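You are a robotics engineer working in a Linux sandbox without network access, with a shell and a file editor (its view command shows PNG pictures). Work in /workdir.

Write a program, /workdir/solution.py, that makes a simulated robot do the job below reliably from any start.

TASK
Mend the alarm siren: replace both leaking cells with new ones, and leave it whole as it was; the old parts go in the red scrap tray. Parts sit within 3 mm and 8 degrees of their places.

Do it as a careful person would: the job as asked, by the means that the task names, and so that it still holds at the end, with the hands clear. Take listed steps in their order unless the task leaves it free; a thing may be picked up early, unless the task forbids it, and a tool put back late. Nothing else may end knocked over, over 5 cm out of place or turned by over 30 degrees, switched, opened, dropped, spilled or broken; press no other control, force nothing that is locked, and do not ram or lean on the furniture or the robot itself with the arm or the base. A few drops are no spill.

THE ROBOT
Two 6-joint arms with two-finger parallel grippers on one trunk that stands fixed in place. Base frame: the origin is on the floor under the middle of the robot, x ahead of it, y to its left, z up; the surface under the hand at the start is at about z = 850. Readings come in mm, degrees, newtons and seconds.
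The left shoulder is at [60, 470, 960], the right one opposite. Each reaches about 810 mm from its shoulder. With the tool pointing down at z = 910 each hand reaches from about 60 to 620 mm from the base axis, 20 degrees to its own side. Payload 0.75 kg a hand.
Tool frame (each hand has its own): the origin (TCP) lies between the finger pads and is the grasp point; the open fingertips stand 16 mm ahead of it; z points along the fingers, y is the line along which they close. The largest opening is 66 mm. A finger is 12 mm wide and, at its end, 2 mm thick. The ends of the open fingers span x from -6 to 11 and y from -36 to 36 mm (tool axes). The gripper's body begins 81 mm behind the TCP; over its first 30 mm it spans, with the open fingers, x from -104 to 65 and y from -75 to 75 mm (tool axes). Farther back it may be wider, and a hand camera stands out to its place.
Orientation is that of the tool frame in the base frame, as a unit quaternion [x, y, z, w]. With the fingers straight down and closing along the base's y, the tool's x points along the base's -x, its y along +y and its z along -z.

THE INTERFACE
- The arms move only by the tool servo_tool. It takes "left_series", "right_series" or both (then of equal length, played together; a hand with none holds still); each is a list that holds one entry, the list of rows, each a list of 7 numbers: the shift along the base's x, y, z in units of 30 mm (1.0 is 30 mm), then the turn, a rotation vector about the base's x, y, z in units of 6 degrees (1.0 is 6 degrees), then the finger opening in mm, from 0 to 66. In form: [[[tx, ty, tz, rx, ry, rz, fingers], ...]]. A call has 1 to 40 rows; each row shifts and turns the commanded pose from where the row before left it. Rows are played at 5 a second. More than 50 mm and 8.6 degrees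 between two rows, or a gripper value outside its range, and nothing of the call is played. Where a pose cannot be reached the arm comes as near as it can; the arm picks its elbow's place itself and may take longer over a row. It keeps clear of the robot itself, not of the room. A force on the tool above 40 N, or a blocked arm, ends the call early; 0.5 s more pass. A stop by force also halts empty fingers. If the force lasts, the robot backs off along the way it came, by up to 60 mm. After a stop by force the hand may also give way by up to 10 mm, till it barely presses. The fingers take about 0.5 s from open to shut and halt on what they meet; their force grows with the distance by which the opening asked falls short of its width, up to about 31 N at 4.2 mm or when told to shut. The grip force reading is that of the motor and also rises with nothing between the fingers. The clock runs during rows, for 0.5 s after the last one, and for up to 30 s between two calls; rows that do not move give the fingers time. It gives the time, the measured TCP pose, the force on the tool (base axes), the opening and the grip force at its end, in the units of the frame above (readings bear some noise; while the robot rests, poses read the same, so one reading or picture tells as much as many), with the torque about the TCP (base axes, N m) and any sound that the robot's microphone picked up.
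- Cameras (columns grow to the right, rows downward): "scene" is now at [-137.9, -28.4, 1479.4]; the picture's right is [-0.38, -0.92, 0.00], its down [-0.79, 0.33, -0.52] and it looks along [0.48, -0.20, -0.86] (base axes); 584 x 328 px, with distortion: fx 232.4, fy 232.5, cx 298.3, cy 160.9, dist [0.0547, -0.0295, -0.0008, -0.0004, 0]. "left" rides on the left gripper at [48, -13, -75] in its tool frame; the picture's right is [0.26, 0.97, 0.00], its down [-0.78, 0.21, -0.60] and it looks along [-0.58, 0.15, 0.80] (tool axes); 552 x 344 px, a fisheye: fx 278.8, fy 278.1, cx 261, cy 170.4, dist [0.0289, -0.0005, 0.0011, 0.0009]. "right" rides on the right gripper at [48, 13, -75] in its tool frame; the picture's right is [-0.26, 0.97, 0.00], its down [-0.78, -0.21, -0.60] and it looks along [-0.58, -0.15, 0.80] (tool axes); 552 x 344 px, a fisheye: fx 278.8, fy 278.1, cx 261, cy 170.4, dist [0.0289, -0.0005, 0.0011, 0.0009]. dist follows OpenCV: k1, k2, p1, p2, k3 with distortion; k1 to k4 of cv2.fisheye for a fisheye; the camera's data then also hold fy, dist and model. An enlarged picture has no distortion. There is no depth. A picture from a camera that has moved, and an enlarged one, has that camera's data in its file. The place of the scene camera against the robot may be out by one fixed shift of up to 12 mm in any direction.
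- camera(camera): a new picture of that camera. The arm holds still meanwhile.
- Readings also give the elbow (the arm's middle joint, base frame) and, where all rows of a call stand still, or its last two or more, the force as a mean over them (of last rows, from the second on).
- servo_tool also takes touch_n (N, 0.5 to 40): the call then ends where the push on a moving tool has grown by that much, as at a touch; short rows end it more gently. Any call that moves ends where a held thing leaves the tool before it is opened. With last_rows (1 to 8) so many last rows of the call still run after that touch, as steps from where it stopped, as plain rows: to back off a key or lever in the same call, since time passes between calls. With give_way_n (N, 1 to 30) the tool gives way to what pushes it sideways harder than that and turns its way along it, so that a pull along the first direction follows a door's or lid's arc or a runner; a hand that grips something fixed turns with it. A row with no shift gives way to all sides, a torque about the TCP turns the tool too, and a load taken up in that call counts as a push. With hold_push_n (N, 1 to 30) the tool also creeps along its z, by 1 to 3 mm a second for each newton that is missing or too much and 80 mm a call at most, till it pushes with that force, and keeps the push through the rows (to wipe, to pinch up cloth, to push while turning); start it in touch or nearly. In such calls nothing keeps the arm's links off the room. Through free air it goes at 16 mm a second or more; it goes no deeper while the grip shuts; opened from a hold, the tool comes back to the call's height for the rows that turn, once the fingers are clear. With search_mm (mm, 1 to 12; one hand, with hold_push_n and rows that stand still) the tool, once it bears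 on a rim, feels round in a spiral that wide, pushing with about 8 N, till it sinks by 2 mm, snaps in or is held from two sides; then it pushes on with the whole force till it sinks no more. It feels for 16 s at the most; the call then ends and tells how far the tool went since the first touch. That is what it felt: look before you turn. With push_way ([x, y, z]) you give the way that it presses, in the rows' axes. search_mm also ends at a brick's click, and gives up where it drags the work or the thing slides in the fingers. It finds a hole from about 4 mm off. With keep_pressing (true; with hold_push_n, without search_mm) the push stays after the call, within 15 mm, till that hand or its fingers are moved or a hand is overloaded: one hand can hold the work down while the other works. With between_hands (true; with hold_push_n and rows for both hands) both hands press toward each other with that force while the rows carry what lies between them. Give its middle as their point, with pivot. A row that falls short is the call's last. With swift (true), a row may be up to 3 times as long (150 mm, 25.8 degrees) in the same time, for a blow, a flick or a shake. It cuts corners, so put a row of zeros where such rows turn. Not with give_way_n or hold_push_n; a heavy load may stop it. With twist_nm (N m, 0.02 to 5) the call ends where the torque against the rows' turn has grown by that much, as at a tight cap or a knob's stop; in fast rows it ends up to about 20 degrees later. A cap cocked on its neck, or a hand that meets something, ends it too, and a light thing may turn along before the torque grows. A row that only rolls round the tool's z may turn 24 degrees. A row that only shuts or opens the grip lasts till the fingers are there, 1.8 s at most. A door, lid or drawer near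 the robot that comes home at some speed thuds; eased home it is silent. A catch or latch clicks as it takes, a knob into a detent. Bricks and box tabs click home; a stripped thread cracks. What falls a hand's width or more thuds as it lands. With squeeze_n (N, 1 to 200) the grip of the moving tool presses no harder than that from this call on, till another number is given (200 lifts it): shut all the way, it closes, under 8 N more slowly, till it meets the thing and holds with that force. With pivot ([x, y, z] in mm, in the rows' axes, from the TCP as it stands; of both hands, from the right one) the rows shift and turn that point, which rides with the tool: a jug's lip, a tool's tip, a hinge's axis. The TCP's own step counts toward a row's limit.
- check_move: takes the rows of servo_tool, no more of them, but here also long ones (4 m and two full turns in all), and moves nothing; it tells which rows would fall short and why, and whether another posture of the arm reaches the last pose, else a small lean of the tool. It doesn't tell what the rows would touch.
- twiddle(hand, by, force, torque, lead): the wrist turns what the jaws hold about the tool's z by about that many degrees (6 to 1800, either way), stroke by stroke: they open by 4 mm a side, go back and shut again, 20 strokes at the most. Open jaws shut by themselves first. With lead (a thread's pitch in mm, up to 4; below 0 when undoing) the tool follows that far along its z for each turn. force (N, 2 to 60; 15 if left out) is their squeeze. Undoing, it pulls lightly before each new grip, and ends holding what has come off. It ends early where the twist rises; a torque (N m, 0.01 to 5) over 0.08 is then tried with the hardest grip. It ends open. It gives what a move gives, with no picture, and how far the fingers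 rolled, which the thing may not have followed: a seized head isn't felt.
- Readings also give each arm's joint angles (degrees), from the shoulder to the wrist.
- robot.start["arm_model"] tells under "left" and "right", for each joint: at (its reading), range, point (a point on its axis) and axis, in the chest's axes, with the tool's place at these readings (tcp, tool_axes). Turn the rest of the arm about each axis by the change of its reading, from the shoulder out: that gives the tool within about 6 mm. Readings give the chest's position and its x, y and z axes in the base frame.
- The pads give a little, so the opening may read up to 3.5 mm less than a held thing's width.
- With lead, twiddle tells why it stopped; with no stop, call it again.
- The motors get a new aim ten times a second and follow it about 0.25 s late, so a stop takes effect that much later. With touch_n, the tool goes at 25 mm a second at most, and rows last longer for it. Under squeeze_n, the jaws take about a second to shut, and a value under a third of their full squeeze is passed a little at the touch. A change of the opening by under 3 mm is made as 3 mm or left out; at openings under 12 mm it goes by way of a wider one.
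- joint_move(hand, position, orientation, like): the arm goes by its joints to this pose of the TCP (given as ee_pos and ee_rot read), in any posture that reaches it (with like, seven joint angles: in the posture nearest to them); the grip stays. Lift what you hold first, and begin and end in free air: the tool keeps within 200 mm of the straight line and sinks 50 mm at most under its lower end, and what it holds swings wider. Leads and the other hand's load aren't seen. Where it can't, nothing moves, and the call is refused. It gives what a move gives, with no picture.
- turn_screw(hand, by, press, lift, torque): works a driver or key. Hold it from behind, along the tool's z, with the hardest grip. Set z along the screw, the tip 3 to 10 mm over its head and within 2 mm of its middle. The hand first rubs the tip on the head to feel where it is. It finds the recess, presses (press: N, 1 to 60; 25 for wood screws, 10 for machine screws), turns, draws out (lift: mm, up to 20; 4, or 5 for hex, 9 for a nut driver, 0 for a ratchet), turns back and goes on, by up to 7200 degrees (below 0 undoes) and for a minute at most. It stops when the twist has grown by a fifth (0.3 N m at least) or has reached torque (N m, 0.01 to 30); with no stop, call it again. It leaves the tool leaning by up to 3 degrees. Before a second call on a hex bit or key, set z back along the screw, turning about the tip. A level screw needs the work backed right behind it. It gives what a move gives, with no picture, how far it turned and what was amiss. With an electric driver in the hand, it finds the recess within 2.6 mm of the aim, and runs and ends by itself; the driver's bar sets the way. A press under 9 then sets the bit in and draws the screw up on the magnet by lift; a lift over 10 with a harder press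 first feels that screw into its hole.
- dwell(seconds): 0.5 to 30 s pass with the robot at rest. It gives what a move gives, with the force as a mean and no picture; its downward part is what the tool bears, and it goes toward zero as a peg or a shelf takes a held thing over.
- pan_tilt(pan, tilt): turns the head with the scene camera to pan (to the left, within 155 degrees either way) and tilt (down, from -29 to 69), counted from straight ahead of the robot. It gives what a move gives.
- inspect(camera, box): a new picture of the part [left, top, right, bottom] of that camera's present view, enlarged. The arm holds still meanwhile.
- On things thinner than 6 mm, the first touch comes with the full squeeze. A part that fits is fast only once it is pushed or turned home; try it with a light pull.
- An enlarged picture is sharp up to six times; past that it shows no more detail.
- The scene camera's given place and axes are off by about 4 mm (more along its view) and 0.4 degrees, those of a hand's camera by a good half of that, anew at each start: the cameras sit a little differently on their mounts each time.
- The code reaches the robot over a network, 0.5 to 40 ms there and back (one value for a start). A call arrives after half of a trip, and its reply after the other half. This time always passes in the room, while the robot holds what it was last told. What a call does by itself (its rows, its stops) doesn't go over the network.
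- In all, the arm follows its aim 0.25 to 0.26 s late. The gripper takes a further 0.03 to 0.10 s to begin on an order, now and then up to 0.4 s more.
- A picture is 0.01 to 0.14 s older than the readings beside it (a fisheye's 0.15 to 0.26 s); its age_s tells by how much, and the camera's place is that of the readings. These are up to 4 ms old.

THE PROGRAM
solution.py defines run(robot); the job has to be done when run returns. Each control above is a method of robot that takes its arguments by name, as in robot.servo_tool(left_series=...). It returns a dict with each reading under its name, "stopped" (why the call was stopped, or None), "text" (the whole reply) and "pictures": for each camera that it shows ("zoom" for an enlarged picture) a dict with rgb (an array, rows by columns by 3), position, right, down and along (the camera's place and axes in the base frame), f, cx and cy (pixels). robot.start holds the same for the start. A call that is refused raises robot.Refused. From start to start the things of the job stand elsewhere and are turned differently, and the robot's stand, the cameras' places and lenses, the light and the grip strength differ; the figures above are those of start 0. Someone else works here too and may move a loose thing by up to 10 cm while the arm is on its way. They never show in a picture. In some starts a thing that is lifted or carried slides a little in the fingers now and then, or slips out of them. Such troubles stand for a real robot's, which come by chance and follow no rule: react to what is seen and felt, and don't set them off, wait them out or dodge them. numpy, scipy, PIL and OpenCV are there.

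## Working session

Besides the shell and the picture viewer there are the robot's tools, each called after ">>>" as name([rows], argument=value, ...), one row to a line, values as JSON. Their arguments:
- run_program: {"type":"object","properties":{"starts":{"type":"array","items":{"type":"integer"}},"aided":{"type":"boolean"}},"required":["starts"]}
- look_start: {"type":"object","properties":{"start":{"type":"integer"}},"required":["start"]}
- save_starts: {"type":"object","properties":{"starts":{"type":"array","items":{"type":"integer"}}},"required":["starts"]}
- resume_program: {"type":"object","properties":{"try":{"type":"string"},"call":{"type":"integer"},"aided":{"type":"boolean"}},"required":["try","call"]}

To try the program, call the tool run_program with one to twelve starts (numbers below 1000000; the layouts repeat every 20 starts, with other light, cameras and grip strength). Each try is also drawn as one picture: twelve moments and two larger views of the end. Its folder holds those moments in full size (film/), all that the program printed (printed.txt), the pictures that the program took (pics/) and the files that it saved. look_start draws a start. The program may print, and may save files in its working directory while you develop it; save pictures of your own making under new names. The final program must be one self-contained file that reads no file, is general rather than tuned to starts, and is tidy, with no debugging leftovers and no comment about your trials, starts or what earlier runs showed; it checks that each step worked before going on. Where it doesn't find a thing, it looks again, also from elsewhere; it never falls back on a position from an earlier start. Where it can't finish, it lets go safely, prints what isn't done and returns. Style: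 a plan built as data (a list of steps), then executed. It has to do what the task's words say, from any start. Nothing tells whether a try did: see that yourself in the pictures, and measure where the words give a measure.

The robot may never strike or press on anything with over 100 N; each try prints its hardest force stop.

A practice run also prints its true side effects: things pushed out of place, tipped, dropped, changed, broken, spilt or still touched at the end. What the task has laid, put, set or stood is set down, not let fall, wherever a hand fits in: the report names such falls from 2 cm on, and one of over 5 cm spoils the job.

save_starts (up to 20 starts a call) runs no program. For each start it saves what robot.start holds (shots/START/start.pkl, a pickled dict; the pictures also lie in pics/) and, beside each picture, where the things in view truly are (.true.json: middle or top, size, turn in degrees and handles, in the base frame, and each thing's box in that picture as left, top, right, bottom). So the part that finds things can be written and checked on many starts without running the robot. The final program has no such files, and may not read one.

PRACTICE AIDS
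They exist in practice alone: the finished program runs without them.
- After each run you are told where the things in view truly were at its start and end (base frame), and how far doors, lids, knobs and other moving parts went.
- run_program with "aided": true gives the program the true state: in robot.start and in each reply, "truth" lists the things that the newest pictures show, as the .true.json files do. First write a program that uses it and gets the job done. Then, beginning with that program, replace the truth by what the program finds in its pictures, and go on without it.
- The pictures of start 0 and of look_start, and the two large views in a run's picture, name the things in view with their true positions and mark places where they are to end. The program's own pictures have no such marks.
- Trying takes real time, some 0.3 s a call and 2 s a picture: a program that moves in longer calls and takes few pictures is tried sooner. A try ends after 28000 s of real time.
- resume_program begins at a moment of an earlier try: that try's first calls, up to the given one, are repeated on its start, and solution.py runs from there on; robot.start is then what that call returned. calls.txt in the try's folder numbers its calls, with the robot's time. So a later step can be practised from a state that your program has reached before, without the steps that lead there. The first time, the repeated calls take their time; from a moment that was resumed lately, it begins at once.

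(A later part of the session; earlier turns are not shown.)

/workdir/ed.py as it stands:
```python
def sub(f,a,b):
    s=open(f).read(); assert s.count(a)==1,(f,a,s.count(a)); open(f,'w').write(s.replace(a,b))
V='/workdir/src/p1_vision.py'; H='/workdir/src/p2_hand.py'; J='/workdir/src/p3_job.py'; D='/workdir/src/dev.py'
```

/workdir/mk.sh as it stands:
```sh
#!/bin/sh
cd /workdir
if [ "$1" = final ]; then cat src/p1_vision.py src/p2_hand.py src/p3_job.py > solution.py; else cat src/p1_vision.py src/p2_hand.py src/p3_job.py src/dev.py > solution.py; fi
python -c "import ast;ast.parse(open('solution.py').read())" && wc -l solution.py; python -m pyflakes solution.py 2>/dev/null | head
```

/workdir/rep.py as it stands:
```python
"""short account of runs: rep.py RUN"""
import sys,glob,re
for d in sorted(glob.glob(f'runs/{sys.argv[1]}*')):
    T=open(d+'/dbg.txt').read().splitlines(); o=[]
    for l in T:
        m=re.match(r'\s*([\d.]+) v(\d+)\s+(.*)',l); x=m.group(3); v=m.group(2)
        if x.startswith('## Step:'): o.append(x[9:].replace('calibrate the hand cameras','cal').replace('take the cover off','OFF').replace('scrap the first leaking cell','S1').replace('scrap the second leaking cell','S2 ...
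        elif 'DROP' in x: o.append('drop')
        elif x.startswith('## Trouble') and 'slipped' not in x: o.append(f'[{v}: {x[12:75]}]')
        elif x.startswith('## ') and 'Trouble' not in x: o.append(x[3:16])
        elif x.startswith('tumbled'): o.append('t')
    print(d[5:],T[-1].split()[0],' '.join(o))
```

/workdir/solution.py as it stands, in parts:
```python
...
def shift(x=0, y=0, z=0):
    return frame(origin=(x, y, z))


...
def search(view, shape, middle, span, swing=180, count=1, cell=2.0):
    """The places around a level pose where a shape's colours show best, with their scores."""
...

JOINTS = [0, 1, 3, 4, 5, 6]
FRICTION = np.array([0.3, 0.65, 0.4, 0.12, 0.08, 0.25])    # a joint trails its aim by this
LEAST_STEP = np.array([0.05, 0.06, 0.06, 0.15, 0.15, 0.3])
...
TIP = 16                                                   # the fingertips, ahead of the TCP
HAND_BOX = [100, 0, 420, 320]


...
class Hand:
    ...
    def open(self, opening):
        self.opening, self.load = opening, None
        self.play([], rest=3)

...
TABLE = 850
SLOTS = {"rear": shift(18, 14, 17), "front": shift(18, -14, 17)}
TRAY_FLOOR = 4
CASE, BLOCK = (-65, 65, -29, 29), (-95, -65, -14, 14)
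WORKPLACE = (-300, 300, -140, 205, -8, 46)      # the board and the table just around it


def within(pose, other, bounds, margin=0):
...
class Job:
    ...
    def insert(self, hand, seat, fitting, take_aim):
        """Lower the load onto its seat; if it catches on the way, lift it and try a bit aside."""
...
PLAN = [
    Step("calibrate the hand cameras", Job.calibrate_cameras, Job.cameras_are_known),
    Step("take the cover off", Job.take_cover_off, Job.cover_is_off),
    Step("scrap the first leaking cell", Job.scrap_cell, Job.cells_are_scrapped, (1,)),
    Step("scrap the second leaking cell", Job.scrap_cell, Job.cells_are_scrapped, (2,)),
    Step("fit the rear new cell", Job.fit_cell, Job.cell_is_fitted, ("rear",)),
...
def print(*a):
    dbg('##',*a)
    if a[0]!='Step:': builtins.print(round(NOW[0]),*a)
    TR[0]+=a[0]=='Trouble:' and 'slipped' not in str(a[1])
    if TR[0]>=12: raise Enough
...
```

>>> run_program(starts=[244,233,301,252,256,269])

```text
start 244: the program ran to its end; ended at 381 s after 296 calls; force stops 0; side effects: none; picture: runs/024_start244/film.png
truly, at the start (base frame, mm): new green cell middle [342.0, -215.0, 870.0], turned -90.0 degrees; new green cell middle [398.0, -215.0, 870.0], turned -90.0 degrees; siren cover middle [367.0, -80.0, 887.0], turned -90.0 degrees; red scrap tray top [387.0, 105.0, 862.0], turned -90.0 degrees; alarm siren base middle [367.0, -77.0, 870.0], turned -90.0 degrees; red scrap tray middle [387.0, 105.0, 869.0], turned -90.0 degrees; narrow blue kit board middle [375.0, -90.0, 858.0], turned -90.0 degrees; preheater dial middle [561.0, -6.0, 874.0], turned to 0.0 degrees (shut 0.0, open 240.0); preheater power key middle [570.0, -50.0, 876.0], slid to -0.0 (shut 0.0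, open 2.0); pliers middle [563.0, -159.0, 858.0], turned -70.0 degrees; board preheater middle [650.0, 40.0, 875.0], turned -90.0 degrees
truly, at the end (base frame, mm): new green cell middle [355.0, -98.0, 876.0], turned -90.0 degrees; new green cell middle [383.0, -99.0, 876.0], turned -90.0 degrees; siren cover middle [369.0, -80.0, 887.0], turned -90.0 degrees; leaking cell middle [415.0, 104.0, 869.0], turned -90.0 degrees; leaking cell middle [364.0, 111.0, 869.0], turned -91.0 degrees; red scrap tray top [388.0, 105.0, 862.0], turned -90.0 degrees; red scrap tray middle [388.0, 105.0, 869.0], turned -90.0 degrees; narrow blue kit board middle [376.0, -90.0, 858.0], turned -90.0 degrees; alarm siren base middle [369.0, -77.0, 870.0], turned -90.0 degrees; pliers middle [563.0, -159.0, 858.0], turned -70.0 degrees; preheater power key middle [570.0, -50.0, 876.0], slid to -0.0 (shut 0.0, open 2.0); preheater dial middle [561.0, -6.0, 874.0], turned to 0.0 degrees (shut 0.0, open 240.0); iron cord middle [625.0, -354.0, 856.0]; board preheater middle [650.0, 40.0, 875.0], turned -90.0 degrees; preheater plug middle [740.0, 247.0, 901.0], turned -90.0 degrees; preheater cord middle [717.0, 181.0, 872.0]
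truly, parts that move: preheater dial turns from 0 (shut) to 240 (open) degrees: 0 at the start, 0 to 0 on the way, 0 at the end; preheater power key slides from 0 (shut) to 2 (open) mm: -0 at the start, -0 to -0 on the way, -0 at the end
381 The siren is mended and the leaking cells are in the tray.

start 233: the program ran to its end; ended at 425 s after 347 calls; force stops 0; side effects: none; picture: runs/024_start233/film.png
truly, at the start (base frame, mm): new green cell middle [292.0, -65.0, 870.0], turned -90.0 degrees; new green cell middle [348.0, -65.0, 870.0], turned -90.0 degrees; siren cover middle [317.0, 70.0, 887.0], turned -90.0 degrees; red scrap tray top [337.0, 255.0, 862.0], turned -90.0 degrees; red scrap tray middle [337.0, 255.0, 869.0], turned -90.0 degrees; preheater dial middle [511.0, 144.0, 874.0], turned to 0.0 degrees (shut 0.0, open 240.0); narrow blue kit board middle [325.0, 60.0, 858.0], turned -90.0 degrees; alarm siren base middle [317.0, 73.0, 870.0], turned -90.0 degrees; board preheater middle [600.0, 190.0, 875.0], turned -90.0 degrees; pliers middle [513.0, -8.0, 858.0], turned -70.0 degrees; preheater cord middle [667.0, 331.0, 872.0]; preheater plug middle [690.0, 397.0, 901.0], turned -90.0 degrees; iron cord middle [576.0, -204.0, 856.0]; siren leaflet middle [340.0, -475.0, 983.0], turned -92.0 degrees; flux brush middle [598.0, -302.0, 854.0], turned 2.0 degrees; soldering iron middle [701.0, -115.0, 891.0], turned -90.0 degrees
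truly, at the end (base frame, mm): new green cell middle [305.0, 54.0, 876.0], turned -89.0 degrees; new green cell middle [333.0, 55.0, 875.0], turned -89.0 degrees; siren cover middle [319.0, 73.0, 887.0], turned -89.0 degrees; leaking cell middle [365.0, 253.0, 869.0], turned -89.0 degrees; leaking cell middle [313.0, 255.0, 869.0], turned -89.0 degrees; red scrap tray top [338.0, 254.0, 862.0], turned -90.0 degrees; red scrap tray middle [338.0, 254.0, 869.0], turned -90.0 degrees; narrow blue kit board middle [325.0, 60.0, 858.0], turned -90.0 degrees; alarm siren base middle [319.0, 76.0, 870.0], turned -89.0 degrees; pliers middle [513.0, -8.0, 858.0], turned -70.0 degrees; preheater dial middle [511.0, 144.0, 874.0], turned to 0.0 degrees (shut 0.0, open 240.0); preheater power key middle [520.0, 100.0, 876.0], slid to -0.0 (shut 0.0, open 2.0); iron cord middle [576.0, -204.0, 856.0]; board preheater middle [600.0, 190.0, 875.0], turned -90.0 degrees; preheater plug middle [690.0, 397.0, 901.0], turned -90.0 degrees; preheater cord middle [667.0, 331.0, 872.0]
truly, parts that move: preheater dial turns from 0 (shut) to 240 (open) degrees: 0 at the start, 0 to 0 on the way, 0 at the end; preheater power key slides from 0 (shut) to 2 (open) mm: -0 at the start, -0 to -0 on the way, -0 at the end
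425 The siren is mended and the leaking cells are in the tray.

start 301: the program ran to its end; ended at 417 s after 344 calls; force stops 0; side effects: none; picture: runs/024_start301/film.png
truly, at the start (base frame, mm): new green cell middle [342.0, -115.0, 870.0], turned -90.0 degrees; new green cell middle [398.0, -115.0, 870.0], turned -90.0 degrees; siren cover middle [367.0, 20.0, 887.0], turned -90.0 degrees; red scrap tray top [387.0, 205.0, 862.0], turned -90.0 degrees; red scrap tray middle [387.0, 205.0, 869.0], turned -90.0 degrees; alarm siren base middle [367.0, 23.0, 870.0], turned -90.0 degrees; narrow blue kit board middle [375.0, 10.0, 858.0], turned -90.0 degrees; preheater dial middle [561.0, 94.0, 874.0], turned to 0.0 degrees (shut 0.0, open 240.0); preheater power key middle [570.0, 50.0, 876.0], slid to -0.0 (shut 0.0, open 2.0); pliers middle [563.0, -59.0, 858.0], turned -70.0 degrees; board preheater middle [650.0, 140.0, 875.0], turned -90.0 degrees; iron cord middle [626.0, -254.0, 856.0]
truly, at the end (base frame, mm): new green cell middle [354.0, 4.0, 875.0], turned -89.0 degrees; new green cell middle [382.0, 4.0, 875.0], turned -89.0 degrees; siren cover middle [368.0, 22.0, 887.0], turned -89.0 degrees; leaking cell middle [414.0, 204.0, 869.0], turned -90.0 degrees; leaking cell middle [364.0, 204.0, 869.0], turned -89.0 degrees; red scrap tray top [387.0, 205.0, 862.0], turned -90.0 degrees; red scrap tray middle [387.0, 205.0, 869.0], turned -90.0 degrees; narrow blue kit board middle [375.0, 10.0, 858.0], turned -90.0 degrees; alarm siren base middle [368.0, 25.0, 870.0], turned -89.0 degrees; pliers middle [563.0, -59.0, 858.0], turned -70.0 degrees; preheater dial middle [561.0, 94.0, 874.0], turned to 0.0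 degrees (shut 0.0, open 240.0); preheater power key middle [570.0, 50.0, 876.0], slid to -0.0 (shut 0.0, open 2.0); board preheater middle [650.0, 140.0, 875.0], turned -90.0 degrees; iron cord middle [626.0, -254.0, 856.0]; preheater plug middle [740.0, 347.0, 901.0], turned -90.0 degrees; preheater cord middle [717.0, 281.0, 872.0]
truly, parts that move: preheater dial turns from 0 (shut) to 240 (open) degrees: 0 at the start, 0 to 0 on the way, 0 at the end; preheater power key slides from 0 (shut) to 2 (open) mm: -0 at the start, -0 to -0 on the way, -0 at the end
417 The siren is mended and the leaking cells are in the tray.

start 252: the program ran to its end; ended at 330 s after 258 calls; force stops 0; side effects: none; picture: runs/024_start252/film.png
truly, at the start (base frame, mm): new green cell middle [292.0, -215.0, 870.0], turned -90.0 degrees; new green cell middle [348.0, -215.0, 870.0], turned -90.0 degrees; siren cover middle [317.0, -80.0, 887.0], turned -90.0 degrees; red scrap tray top [337.0, 105.0, 862.0], turned -90.0 degrees; red scrap tray middle [337.0, 105.0, 869.0], turned -90.0 degrees; alarm siren base middle [317.0, -77.0, 870.0], turned -90.0 degrees; narrow blue kit board middle [325.0, -90.0, 858.0], turned -90.0 degrees; preheater dial middle [511.0, -6.0, 874.0], turned to 0.0 degrees (shut 0.0, open 240.0); preheater power key middle [520.0, -50.0, 876.0], slid to -0.0 (shut 0.0, open 2.0); pliers middle [513.0, -158.0, 858.0], turned -70.0 degrees; board preheater middle [600.0, 40.0, 875.0], turned -90.0 degrees; iron cord middle [576.0, -354.0, 856.0]; siren leaflet middle [336.0, -614.0, 983.0], turned -93.0 degrees; flux brush middle [598.0, -452.0, 854.0], turned 2.0 degrees; soldering iron middle [701.0, -265.0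, 891.0], turned -90.0 degrees; lacquer brush middle [598.0, -472.0, 854.0], turned 2.0 degrees
truly, at the end (base frame, mm): new green cell middle [304.0, -96.0, 875.0], turned -90.0 degrees; new green cell middle [332.0, -97.0, 876.0], turned -90.0 degrees; siren cover middle [318.0, -79.0, 887.0], turned -89.0 degrees; leaking cell middle [362.0, 105.0, 869.0], turned -90.0 degrees; leaking cell middle [314.0, 107.0, 869.0], turned -91.0 degrees; red scrap tray top [337.0, 105.0, 862.0], turned -90.0 degrees; red scrap tray middle [337.0, 105.0, 869.0], turned -90.0 degrees; narrow blue kit board middle [325.0, -90.0, 858.0], turned -90.0 degrees; alarm siren base middle [317.0, -76.0, 870.0], turned -90.0 degrees; pliers middle [513.0, -158.0, 858.0], turned -70.0 degrees; preheater power key middle [520.0, -50.0, 876.0], slid to -0.0 (shut 0.0, open 2.0); preheater dial middle [511.0, -6.0, 874.0], turned to 0.0 degrees (shut 0.0, open 240.0); iron cord middle [576.0, -354.0, 856.0]; board preheater middle [600.0, 40.0, 875.0], turned -90.0 degrees; preheater plug middle [690.0, 247.0, 901.0], turned -90.0 degrees; preheater cord middle [667.0, 181.0, 872.0]
truly, parts that move: preheater dial turns from 0 (shut) to 240 (open) degrees: 0 at the start, 0 to 0 on the way, 0 at the end; preheater power key slides from 0 (shut) to 2 (open) mm: -0 at the start, -0 to -0 on the way, -0 at the end
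330 The siren is mended and the leaking cells are in the tray.

start 256: the program ran to its end; ended at 422 s after 336 calls; force stops 0; side effects: none; picture: runs/024_start256/film.png
truly, at the start (base frame, mm): new green cell middle [292.0, -165.0, 870.0], turned -90.0 degrees; new green cell middle [348.0, -165.0, 870.0], turned -90.0 degrees; siren cover middle [317.0, -30.0, 887.0], turned -90.0 degrees; red scrap tray top [337.0, 155.0, 862.0], turned -90.0 degrees; red scrap tray middle [337.0, 155.0, 869.0], turned -90.0 degrees; alarm siren base middle [317.0, -27.0, 870.0], turned -90.0 degrees; narrow blue kit board middle [325.0, -40.0, 858.0], turned -90.0 degrees; preheater dial middle [511.0, 44.0, 874.0], turned to 0.0 degrees (shut 0.0, open 240.0); preheater power key middle [520.0, 0.0, 876.0], slid to -0.0 (shut 0.0, open 2.0); pliers middle [513.0, -108.0, 858.0], turned -70.0 degrees; board preheater middle [600.0, 90.0, 875.0], turned -90.0 degrees; iron cord middle [576.0, -304.0, 856.0]
truly, at the end (base frame, mm): new green cell middle [303.0, -48.0, 875.0], turned -90.0 degrees; new green cell middle [331.0, -47.0, 875.0], turned -90.0 degrees; siren cover middle [318.0, -29.0, 887.0], turned -90.0 degrees; leaking cell middle [361.0, 154.0, 869.0], turned -91.0 degrees; leaking cell middle [311.0, 153.0, 869.0], turned -91.0 degrees; red scrap tray top [338.0, 154.0, 862.0], turned -90.0 degrees; red scrap tray middle [338.0, 154.0, 869.0], turned -90.0 degrees; narrow blue kit board middle [326.0, -41.0, 858.0], turned -90.0 degrees; alarm siren base middle [318.0, -26.0, 870.0], turned -90.0 degrees; pliers middle [513.0, -108.0, 858.0], turned -70.0 degrees; preheater power key middle [520.0, 0.0, 876.0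], slid to -0.0 (shut 0.0, open 2.0); preheater dial middle [511.0, 44.0, 874.0], turned to 0.0 degrees (shut 0.0, open 240.0); iron cord middle [576.0, -304.0, 856.0]; board preheater middle [600.0, 90.0, 875.0], turned -90.0 degrees; preheater plug middle [690.0, 297.0, 901.0], turned -90.0 degrees; preheater cord middle [667.0, 231.0, 872.0]
truly, parts that move: preheater dial turns from 0 (shut) to 240 (open) degrees: 0 at the start, 0 to 0 on the way, 0 at the end; preheater power key slides from 0 (shut) to 2 (open) mm: -0 at the start, -0 to -0 on the way, -0 at the end
422 The siren is mended and the leaking cells are in the tray.

start 269: the program ran to its end; ended at 378 s after 299 calls; force stops 0; side effects: none; picture: runs/024_start269/film.png
truly, at the start (base frame, mm): new green cell middle [392.0, -265.0, 870.0], turned -90.0 degrees; new green cell middle [448.0, -265.0, 870.0], turned -90.0 degrees; siren cover middle [417.0, -130.0, 887.0], turned -90.0 degrees; red scrap tray top [437.0, 55.0, 862.0], turned -90.0 degrees; red scrap tray middle [437.0, 55.0, 869.0], turned -90.0 degrees; alarm siren base middle [417.0, -127.0, 870.0], turned -90.0 degrees; narrow blue kit board middle [425.0, -140.0, 858.0], turned -90.0 degrees; pliers middle [613.0, -209.0, 858.0], turned -70.0 degrees; iron cord middle [675.0, -404.0, 856.0]; preheater dial middle [611.0, -56.0, 874.0], turned to 0.0 degrees (shut 0.0, open 240.0); preheater power key middle [620.0, -100.0, 876.0], slid to -0.0 (shut 0.0, open 2.0); siren leaflet middle [447.0, -710.0, 983.0], turned -91.0 degrees; flux brush middle [698.0, -502.0, 854.0], turned 2.0 degrees; lacquer brush middle [698.0, -522.0, 854.0], turned 2.0 degrees; soldering iron middle [801.0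, -315.0, 891.0], turned -90.0 degrees
truly, at the end (base frame, mm): new green cell middle [404.0, -148.0, 875.0], turned -90.0 degrees; new green cell middle [432.0, -149.0, 875.0], turned -90.0 degrees; siren cover middle [418.0, -130.0, 887.0], turned -90.0 degrees; leaking cell middle [462.0, 54.0, 869.0], turned -90.0 degrees; leaking cell middle [412.0, 57.0, 869.0], turned -91.0 degrees; red scrap tray top [438.0, 55.0, 862.0], turned -90.0 degrees; red scrap tray middle [438.0, 55.0, 869.0], turned -90.0 degrees; narrow blue kit board middle [425.0, -140.0, 858.0], turned -90.0 degrees; alarm siren base middle [418.0, -127.0, 870.0], turned -90.0 degrees; pliers middle [613.0, -209.0, 858.0], turned -70.0 degrees; preheater power key middle [620.0, -100.0, 876.0], slid to -0.0 (shut 0.0, open 2.0); preheater dial middle [611.0, -56.0, 874.0], turned to 0.0 degrees (shut 0.0, open 240.0); iron cord middle [675.0, -404.0, 856.0]; board preheater middle [700.0, -10.0, 875.0], turned -90.0 degrees; preheater plug middle [790.0, 197.0, 901.0], turned -90.0 degrees; preheater cord middle [767.0, 131.0, 872.0]
truly, parts that move: preheater dial turns from 0 (shut) to 240 (open) degrees: 0 at the start, 0 to 0 on the way, 0 at the end; preheater power key slides from 0 (shut) to 2 (open) mm: -0 at the start, -0 to -0 on the way, -0 at the end
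378 The siren is mended and the leaking cells are in the tray.
```

```bash
cd /workdir && python rep.py 024 | cut -c1-150; for s in 244 256 233; do echo $s; tac runs/024_start$s/dbg.txt | sed '/heard: snap/q' | tac | cut -c1-170 | head -9; done
```

```text
024_start233 424.9 cal@1 OFF@6 S1@12 S1@18 S2@23 S2@29 F1@34 F2@40 ON@46 The siren is 
024_start244 381.3 cal@1 OFF@6 S1@12 S2@19 S2@25 F1@30 F2@36 ON@42 The siren is 
024_start252 330.3 cal@1 OFF@6 S1@12 S2@19 F1@26 F2@32 ON@38 The siren is 
024_start256 422.0 cal@1 OFF@6 S1@12 S1@18 S2@23 S2@29 F1@34 F2@40 ON@46 The siren is 
024_start269 377.5 cal@1 OFF@6 S1@12 S2@19 S2@25 F1@30 F2@36 ON@42 The siren is 
024_start301 416.7 cal@1 OFF@6 S1@12 S1@18 S2@23 S2@29 F1@34 F2@40 ON@46 The siren is 
244
 371.3 v49     ! heard: snap
 371.3 v49      mv r tips [-14.   -4.1  17.4] miss [0.3 0.1 1.2 0.2 0.1 0.2] push -15 F [-2.  -3.3 23.5] gap 57.4
 373.6 v49      mv r tips [-15.1  -7.2  18.6] miss [ 0.6  1.5  0.1  0.1 -0.1 -0.3] push None F [ 1.4  0.6 -0.1] gap 57.4
 374.8 v49      mv r tips [-15.1  -7.2  18.6] miss [0.5 1.  0.5 0.4 0.1 0.1] push None F [3.3 1.4 1.1] gap 57.4
 379.0 v49      mv r tips [-15.3  -5.8  65. ] miss [-0.1  0.6  1.2  0.2  0.1 -0. ] push None F [ 0.8  0.2 -2.5] gap 65.9
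 381.3 v49      mv r tips [130.  -0. 240.] miss [-2.4 -1.4  5.8  0.5  1.1  1.3] push None F [ 0.1  0.5 -1.6] gap 65.9
 381.3 v50   bench [374.0, -83.5, 855.4] open False siren [-9, -4, -2] cover [-10, -5, 0] tray [-196, 11, 180] old [[-200, -12, 5], [-194, 38, -5]] new []
 381.3 v50  ## The siren is mended and the leaking cells are in the tray.
256
 409.7 v53     ! heard: snap
 409.7 v53      mv r tips [-10.8 -13.3  16.5] miss [0.1 0.3 1.3 0.3 0.  0.1] push -21 F [-0.5 -1.9 27.6] gap 57.1
 412.1 v53      mv r tips [-14.9  -7.7  17.6] miss [ 1.6 -2.7  0.5 -0.  -0.3  0. ] push None F [-4.5 -6.3 -0.6] gap 57.1
 413.2 v53      mv r tips [-14.9  -7.7  17.6] miss [ 0.4 -1.7  0.3 -0.  -0.3  0. ] push None F [-5.6 -7.1  1. ] gap 57.1
 414.4 v53      mv r tips [-14.9  -7.7  17.6] miss [-0.2 -1.2  0.2 -0.2  0.  -0. ] push None F [-5.  -4.8  1.8] gap 57.1
 415.5 v53      mv r tips [-14.9  -7.7  17.6] miss [-0.7 -0.3  0.2 -0.   0.2 -0.1] push None F [-3.6 -2.8  1.8] gap 57.1
 419.7 v53      mv r tips [-15.6  -7.8  65. ] miss [-1.4  1.2 -1.2  0.3  0.2  0.3] push None F [-0.6 -0.4 -2.5] gap 66.0
 422.0 v53      mv r tips [130.  -0. 240.] miss [-1.  -0.9  2.5  0.1  0.6  0.7] push None F [-0.5 -0.  -2.9] gap 66.0
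 422.0 v54   bench [332.6, -37.7, 859.0] open False siren [-6, -13, 2] cover [-11, -7, 0] tray [-195, 11, 180] old [[-194, 34, -5], [-194, -16, 0]] new []
233
 412.2 v53     ! heard: snap
 412.2 v53      mv l tips [-14.6  -2.6  17.8] miss [ 1.  -0.7  1.2  0.3 -0.2 -0.4] push -15 F [-1.9  0.7 23.5] gap 57.2
 414.4 v53      mv l tips [-17.5  -7.2  19. ] miss [-0.9  1.2  0.3  0.5 -0.2  0.1] push None F [ 4.8 -5.1 -1.7] gap 57.2
 415.5 v53      mv l tips [-17.5  -7.2  19. ] miss [-1.3  0.5  0.2  0.  -0.   0.2] push None F [-1.6  4.8  0.2] gap 57.2
 416.6 v53      mv l tips [-17.5  -7.2  19. ] miss [-1.1  0.6  0.2 -0.   0.1  0.2] push None F [-3.7  6.8  1.7] gap 57.2
 417.8 v53      mv l tips [-17.5  -7.2  19. ] miss [-0.9  0.6  0.2 -0.   0.1  0.2] push None F [-3.7  7.6  2. ] gap 57.2
 421.9 v53      mv l tips [-17.6  -6.5  65.1] miss [ 1.4  0.3  0.2 -0.2  0.1 -0.2] push None F [ 0.3  0.1 -2.9] gap 66.0
 424.9 v53      mv l tips [-320.   -0.  200.] miss [ 6.2  1.2  2.7  2.1 -1.5 -0.6] push None F [ 0.5 -0.3 -1.9] gap 66.0
 424.9 v54   bench [319.8, 57.0, 857.1] open False siren [-8, -3, 0] cover [-13, -5, 1] tray [-196, 12, -2] old [[-204, 38, -175], [-206, -14, -175]] new []
```

```bash
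cd /workdir && ./mk.sh final && python - <<'EOF'
import re,ast,collections
s=open('solution.py').read(); t=ast.parse(s)
words=collections.Counter(re.findall(r'[A-Za-z_]\w*',s))
names=set()
for n in ast.walk(t):
    if isinstance(n,(ast.FunctionDef,ast.ClassDef)): names.add(n.name)
    if isinstance(n,ast.Name) and isinstance(n.ctx,ast.Store): names.add(n.id)
    if isinstance(n,ast.Attribute) and isinstance(n.ctx,ast.Store): names.add(n.attr)
    if isinstance(n,ast.arg): names.add(n.arg)
print('used once:',[n for n in names if words[n]<2])
print('long:',[i for i,l in enumerate(s.splitlines(),1) if len(l)>100])
print([w for w in ('open(','pickle','truth','dbg','TODO','trial','run 0') if re.search(r'(?<![.\w ])'+re.escape(w),s)])
EOF
python -m pyflakes solution.py; grep -n "#" solution.py | grep -v "# ---" | cut -c1-130; sed -n '/^# -* the job/,/# Handling/p' solution.py
```

```text
1305 solution.py
used once: ['_count', 'run']
long: []
[]
163:# An edge point is a row: place (3), tangent (3), outward direction (3), colour inside it.
239:# A fitted pose, and the share of the visible edge points that agree with it.
305:# A kind of thing: its box, its origin's height when it lies on the board, its patches of
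306:# colour, its edges as a function of the eye's place, and how it is taken.
308:# The fingertips' place, the opening to come with, the gap when held, the room it needs,
309:# and the leans and turns that the hand may take.
449:FRICTION = np.array([0.3, 0.65, 0.4, 0.12, 0.08, 0.25])    # a joint trails its aim by this
451:STIFFNESS = np.array([50, 190, 250, 35, 70, 15])           # N m per radian
453:TIP = 16                                                   # the fingertips, ahead of the TCP
685:WORKPLACE = (-300, 300, -140, 205, -8, 46)      # the board and the table just around it
742:                if score > 0.6:     # the red tray swallows the edges of the red end
864:CARRY = 40          # the underside of a carried thing, above the board
867:PULL_STANCES = ((20, 0), (26, 0))               # leaning away from the hand that holds the siren
868:LEANS = (0, 28)     # beyond these the gripper's body comes too near the bench
869:RESTS = {"left": (-320, 200), "right": (130, 240)}          # along the board and above it
870:SCOPES = {"left": 120, "right": 260}                        # short of the other hand, the leaflet
871:CLEAR_VIEWS = {"left": (-112, 80), "right": (90, 160)}      # bare board behind the fingertips
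875:# How a part is put in: how far toward the tab it comes down, to pass the siren's block,
876:# and the greatest force it gets.
893:    # What is done
910:    # The steps
974:    # Handling
1232:            if self.setbacks:       # the hand may have been corrected by a thing that had moved
1282:ROUNDS, PATIENCE = 40, 8        # in all, and setbacks in a row
# ---------------------------------------------------------------- the job

CARRY = 40          # the underside of a carried thing, above the board
BLOCK_TIPS = (-76, 0, 7)
BODY = (-104, 65, -75, 75, -160, -81)
PULL_STANCES = ((20, 0), (26, 0))               # leaning away from the hand that holds the siren
LEANS = (0, 28)     # beyond these the gripper's body comes too near the bench
RESTS = {"left": (-320, 200), "right": (130, 240)}          # along the board and above it
SCOPES = {"left": 120, "right": 260}                        # short of the other hand, the leaflet
CLEAR_VIEWS = {"left": (-112, 80), "right": (90, 160)}      # bare board behind the fingertips
LOOKOUTS = {"left": (-160, -90, -230), "right": (0, 90, -70)}
NUDGES = [(0, 0), (1.2, 0), (-1.2, 0), (0, 1.5), (0, -1.5)]

# How a part is put in: how far toward the tab it comes down, to pass the siren's block,
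# and the greatest force it gets.
Fitting = namedtuple("Fitting", "berth force")
CELL_FITTING, COVER_FITTING = Fitting(0, 18), Fitting(1.3, 31)


class Job:
    def __init__(self, robot):
        self.bench = Bench(robot)
        self.left, self.right = self.hands = Hand(robot, "left"), Hand(robot, "right")
        self.latched, self.fitted, self.setbacks = True, set(), 0
        self.first_place = None

    @property
    def sidestep(self):
        """How far across the board the hands look from; it changes with each setback."""
        return (0, 30, -30)[self.setbacks % 3]

    # What is done

    def cameras_are_known(self):
        return all(hand.mount is not None for hand in self.hands)

    def cover_is_off(self):
        return self.bench.open or self.siren_is_closed()

    def cells_are_scrapped(self, count):
        return sum(map(self.bench.in_tray, self.bench.old)) >= count

    def cell_is_fitted(self, slot):
        return slot in self.fitted

    def siren_is_closed(self):
        return self.latched and len(self.fitted) == len(SLOTS)

    # The steps

    def calibrate_cameras(self):
        for hand in self.hands:
            if hand.mount is None:
                hand.move(self.aloft(hand, *CLEAR_VIEWS[hand.side], self.sidestep))
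                hand.calibrate()

    def take_cover_off(self):
        bench = self.bench
        if self.first_place is None:
            self.first_place = bench.siren
        fast = all(apart(bench.cover, bench.siren) < 3.5)
        self.transfer(COVER, bench.cover, bench.free_places(COVER, bench.siren, bench.cover), fast)

    def scrap_cell(self, _count):
        """Bring a leaking cell to the tray, or to where the other hand can take it on."""
        bench = self.bench
        cell = min((cell for cell in bench.old if not bench.in_tray(cell)),
                   key=lambda cell: bench.slot_of(cell) is not None)
        if self.made_room(OLD_CELL, cell):
            return
        middle = shift(0, 0, TABLE) @ turn(z=heading(bench.board))
        places = bench.tray_places(cell) + bench.free_places(OLD_CELL, middle, cell)
        self.transfer(OLD_CELL, cell, places, bench.slot_of(cell) is not None)

    def fit_cell(self, slot):
        """Press a new cell into a slot, or lay it where a hand can take it to do so."""
        bench = self.bench
        seat = bench.siren @ SLOTS[slot]
        cell = min((cell for cell in bench.new if bench.slot_of(cell) not in self.fitted),
                   key=lambda cell: apart(cell, seat)[0])
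        if self.made_room(NEW_CELL, cell):
            return
        fast = bench.slot_of(cell) is not None
        places = [seat] + bench.free_places(NEW_CELL, seat, cell)
        hand, hold, place = self.choose(NEW_CELL, cell, places, fast)
        self.pick(hand, NEW_CELL, cell, hold, fast)
        if place is seat:
            self.carry(hand, seat, back=18)
            self.align(hand, BASE, bench.siren, span=30)
            self.insert(hand, seat, CELL_FITTING, self.aim_cell)
            self.fitted.add(slot)
            self.release(hand)
        else:
            self.lay(hand, place)

    def put_cover_on(self):
        """Press the cover on. It hides the siren from the hand, which so takes its aim first."""
        bench = self.bench
        places = [bench.siren] + bench.free_places(COVER, bench.siren, bench.cover)
        hand, hold, place = self.choose(COVER, bench.cover, places, False)
        if place is bench.siren:
            hand.opening = COVER.grip.opening
            self.approach_known(hand, BASE, bench.siren, bench.siren @ hold)
        self.pick(hand, COVER, bench.cover, hold, False)
        if place is bench.siren:
            self.insert(hand, place, COVER_FITTING, self.aim_cover)
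            self.latched = True
            self.slide_back(hand)
            self.release(hand)
        else:
            self.lay(hand, place)
    # Handling
python3.13: No module named pyflakes
```

```bash
cd /workdir && cat > /tmp/e1.py <<'EOF'
import sys; sys.path.insert(0,'/workdir')
from ed import *
sub(J,'''CARRY = 40          # the underside of a carried thing, above the board
BLOCK_TIPS = (-76, 0, 7)
BODY = (-104, 65, -75, 75, -160, -81)
PULL_STANCES = ((20, 0), (26, 0))               # leaning away from the hand that holds the siren
LEANS = (0, 28)     # beyond these the gripper's body comes too near the bench
RESTS = {"left": (-320, 200), "right": (130, 240)}          # along the board and above it
SCOPES = {"left": 120, "right": 260}                        # short of the other hand, the leaflet
CLEAR_VIEWS = {"left": (-112, 80), "right": (90, 160)}      # bare board behind the fingertips
LOOKOUTS = {"left": (-160, -90, -230), "right": (0, 90, -70)}
NUDGES = [(0, 0), (1.2, 0), (-1.2, 0), (0, 1.5), (0, -1.5)]
''','''CARRY = 40                              # the underside of a carried thing, above the board
BLOCK_TIPS = (-76, 0, 7)                # where the fingertips hold the siren down
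BODY = (-104, 65, -75, 75, -160, -81)   # the gripper's body, in the tool's frame
PULL_STANCES = ((20, 0), (26, 0))       # leaning away from the hand that holds the siren
LEANS = (0, 28)                         # beyond these the gripper's body comes too near the bench
NUDGES = [(0, 0), (1.2, 0), (-1.2, 0), (0, 1.5), (0, -1.5)]     # tried in turn if a part catches

# Places of the hands, measured along the board as it is found, and above it.
RESTS = {"left": (-320, 200), "right": (130, 240)}              # out of the head camera's way
SCOPES = {"left": 120, "right": 260}                            # short of right hand and leaflet
CLEAR_VIEWS = {"left": (-112, 80), "right": (90, 160)}          # bare board behind the fingertips
LOOKOUTS = {"left": (-160, -90, -230), "right": (0, 90, -70)}   # from where to seek a lost thing
''')
sub(J,'''class Job:
    def __init__''','''class Job:
    """The steps of the repair, the tests of whether they are done, and the handling they share."""

    def __init__''')
sub(J,'''SLOTS = {"rear": shift(18, 14, 17), "front": shift(18, -14, 17)}
TRAY_FLOOR = 4
CASE, BLOCK = (-65, 65, -29, 29), (-95, -65, -14, 14)
WORKPLACE = (-300, 300, -140, 205, -8, 46)      # the board and the table just around it
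''','''TRAY_FLOOR = 4
SLOTS = {"rear": shift(18, 14, 17), "front": shift(18, -14, 17)}    # of the cells, in the siren
CASE, BLOCK = (-65, 65, -29, 29), (-95, -65, -14, 14)               # the siren's footprint
WORKPLACE = (-300, 300, -140, 205, -8, 46)                          # the board and around it
''')
sub(H,'''JOINTS = [0, 1, 3, 4, 5, 6]
''','''JOINTS = [0, 1, 3, 4, 5, 6]                                # of the seven read, those that turn
''')
sub(H,'''HAND_BOX = [100, 0, 420, 320]
''','''HAND_BOX = [100, 0, 420, 320]                              # the part of a hand's view to enlarge
''')
EOF
python /tmp/e1.py && ./mk.sh final && awk 'length>100{print FILENAME": "FNR}' solution.py; python - <<'EOF'
import symtable,builtins,importlib.util
s=open('/workdir/solution.py').read(); top=symtable.symtable(s,'s','exec')
G={x.get_name() for x in top.get_symbols() if x.is_assigned() or x.is_imported() or x.is_namespace()}
bad=set()
def walk(t):
    for x in t.get_symbols():
        if x.is_global() and x.is_referenced() and x.get_name() not in G and not hasattr(builtins,x.get_name()): bad.add(x.get_name())
    for c in t.get_children(): walk(c)
walk(top); print('undefined:',bad)
exec(s); print([st.name for st in PLAN])
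EOF
rm -rf src_v6; cp -r src src_v6
```

```text
1309 solution.py
undefined: set()
['calibrate the hand cameras', 'take the cover off', 'scrap the first leaking cell', 'scrap the second leaking cell', 'fit the rear new cell', 'fit the front new cell', 'put the cover on']
```

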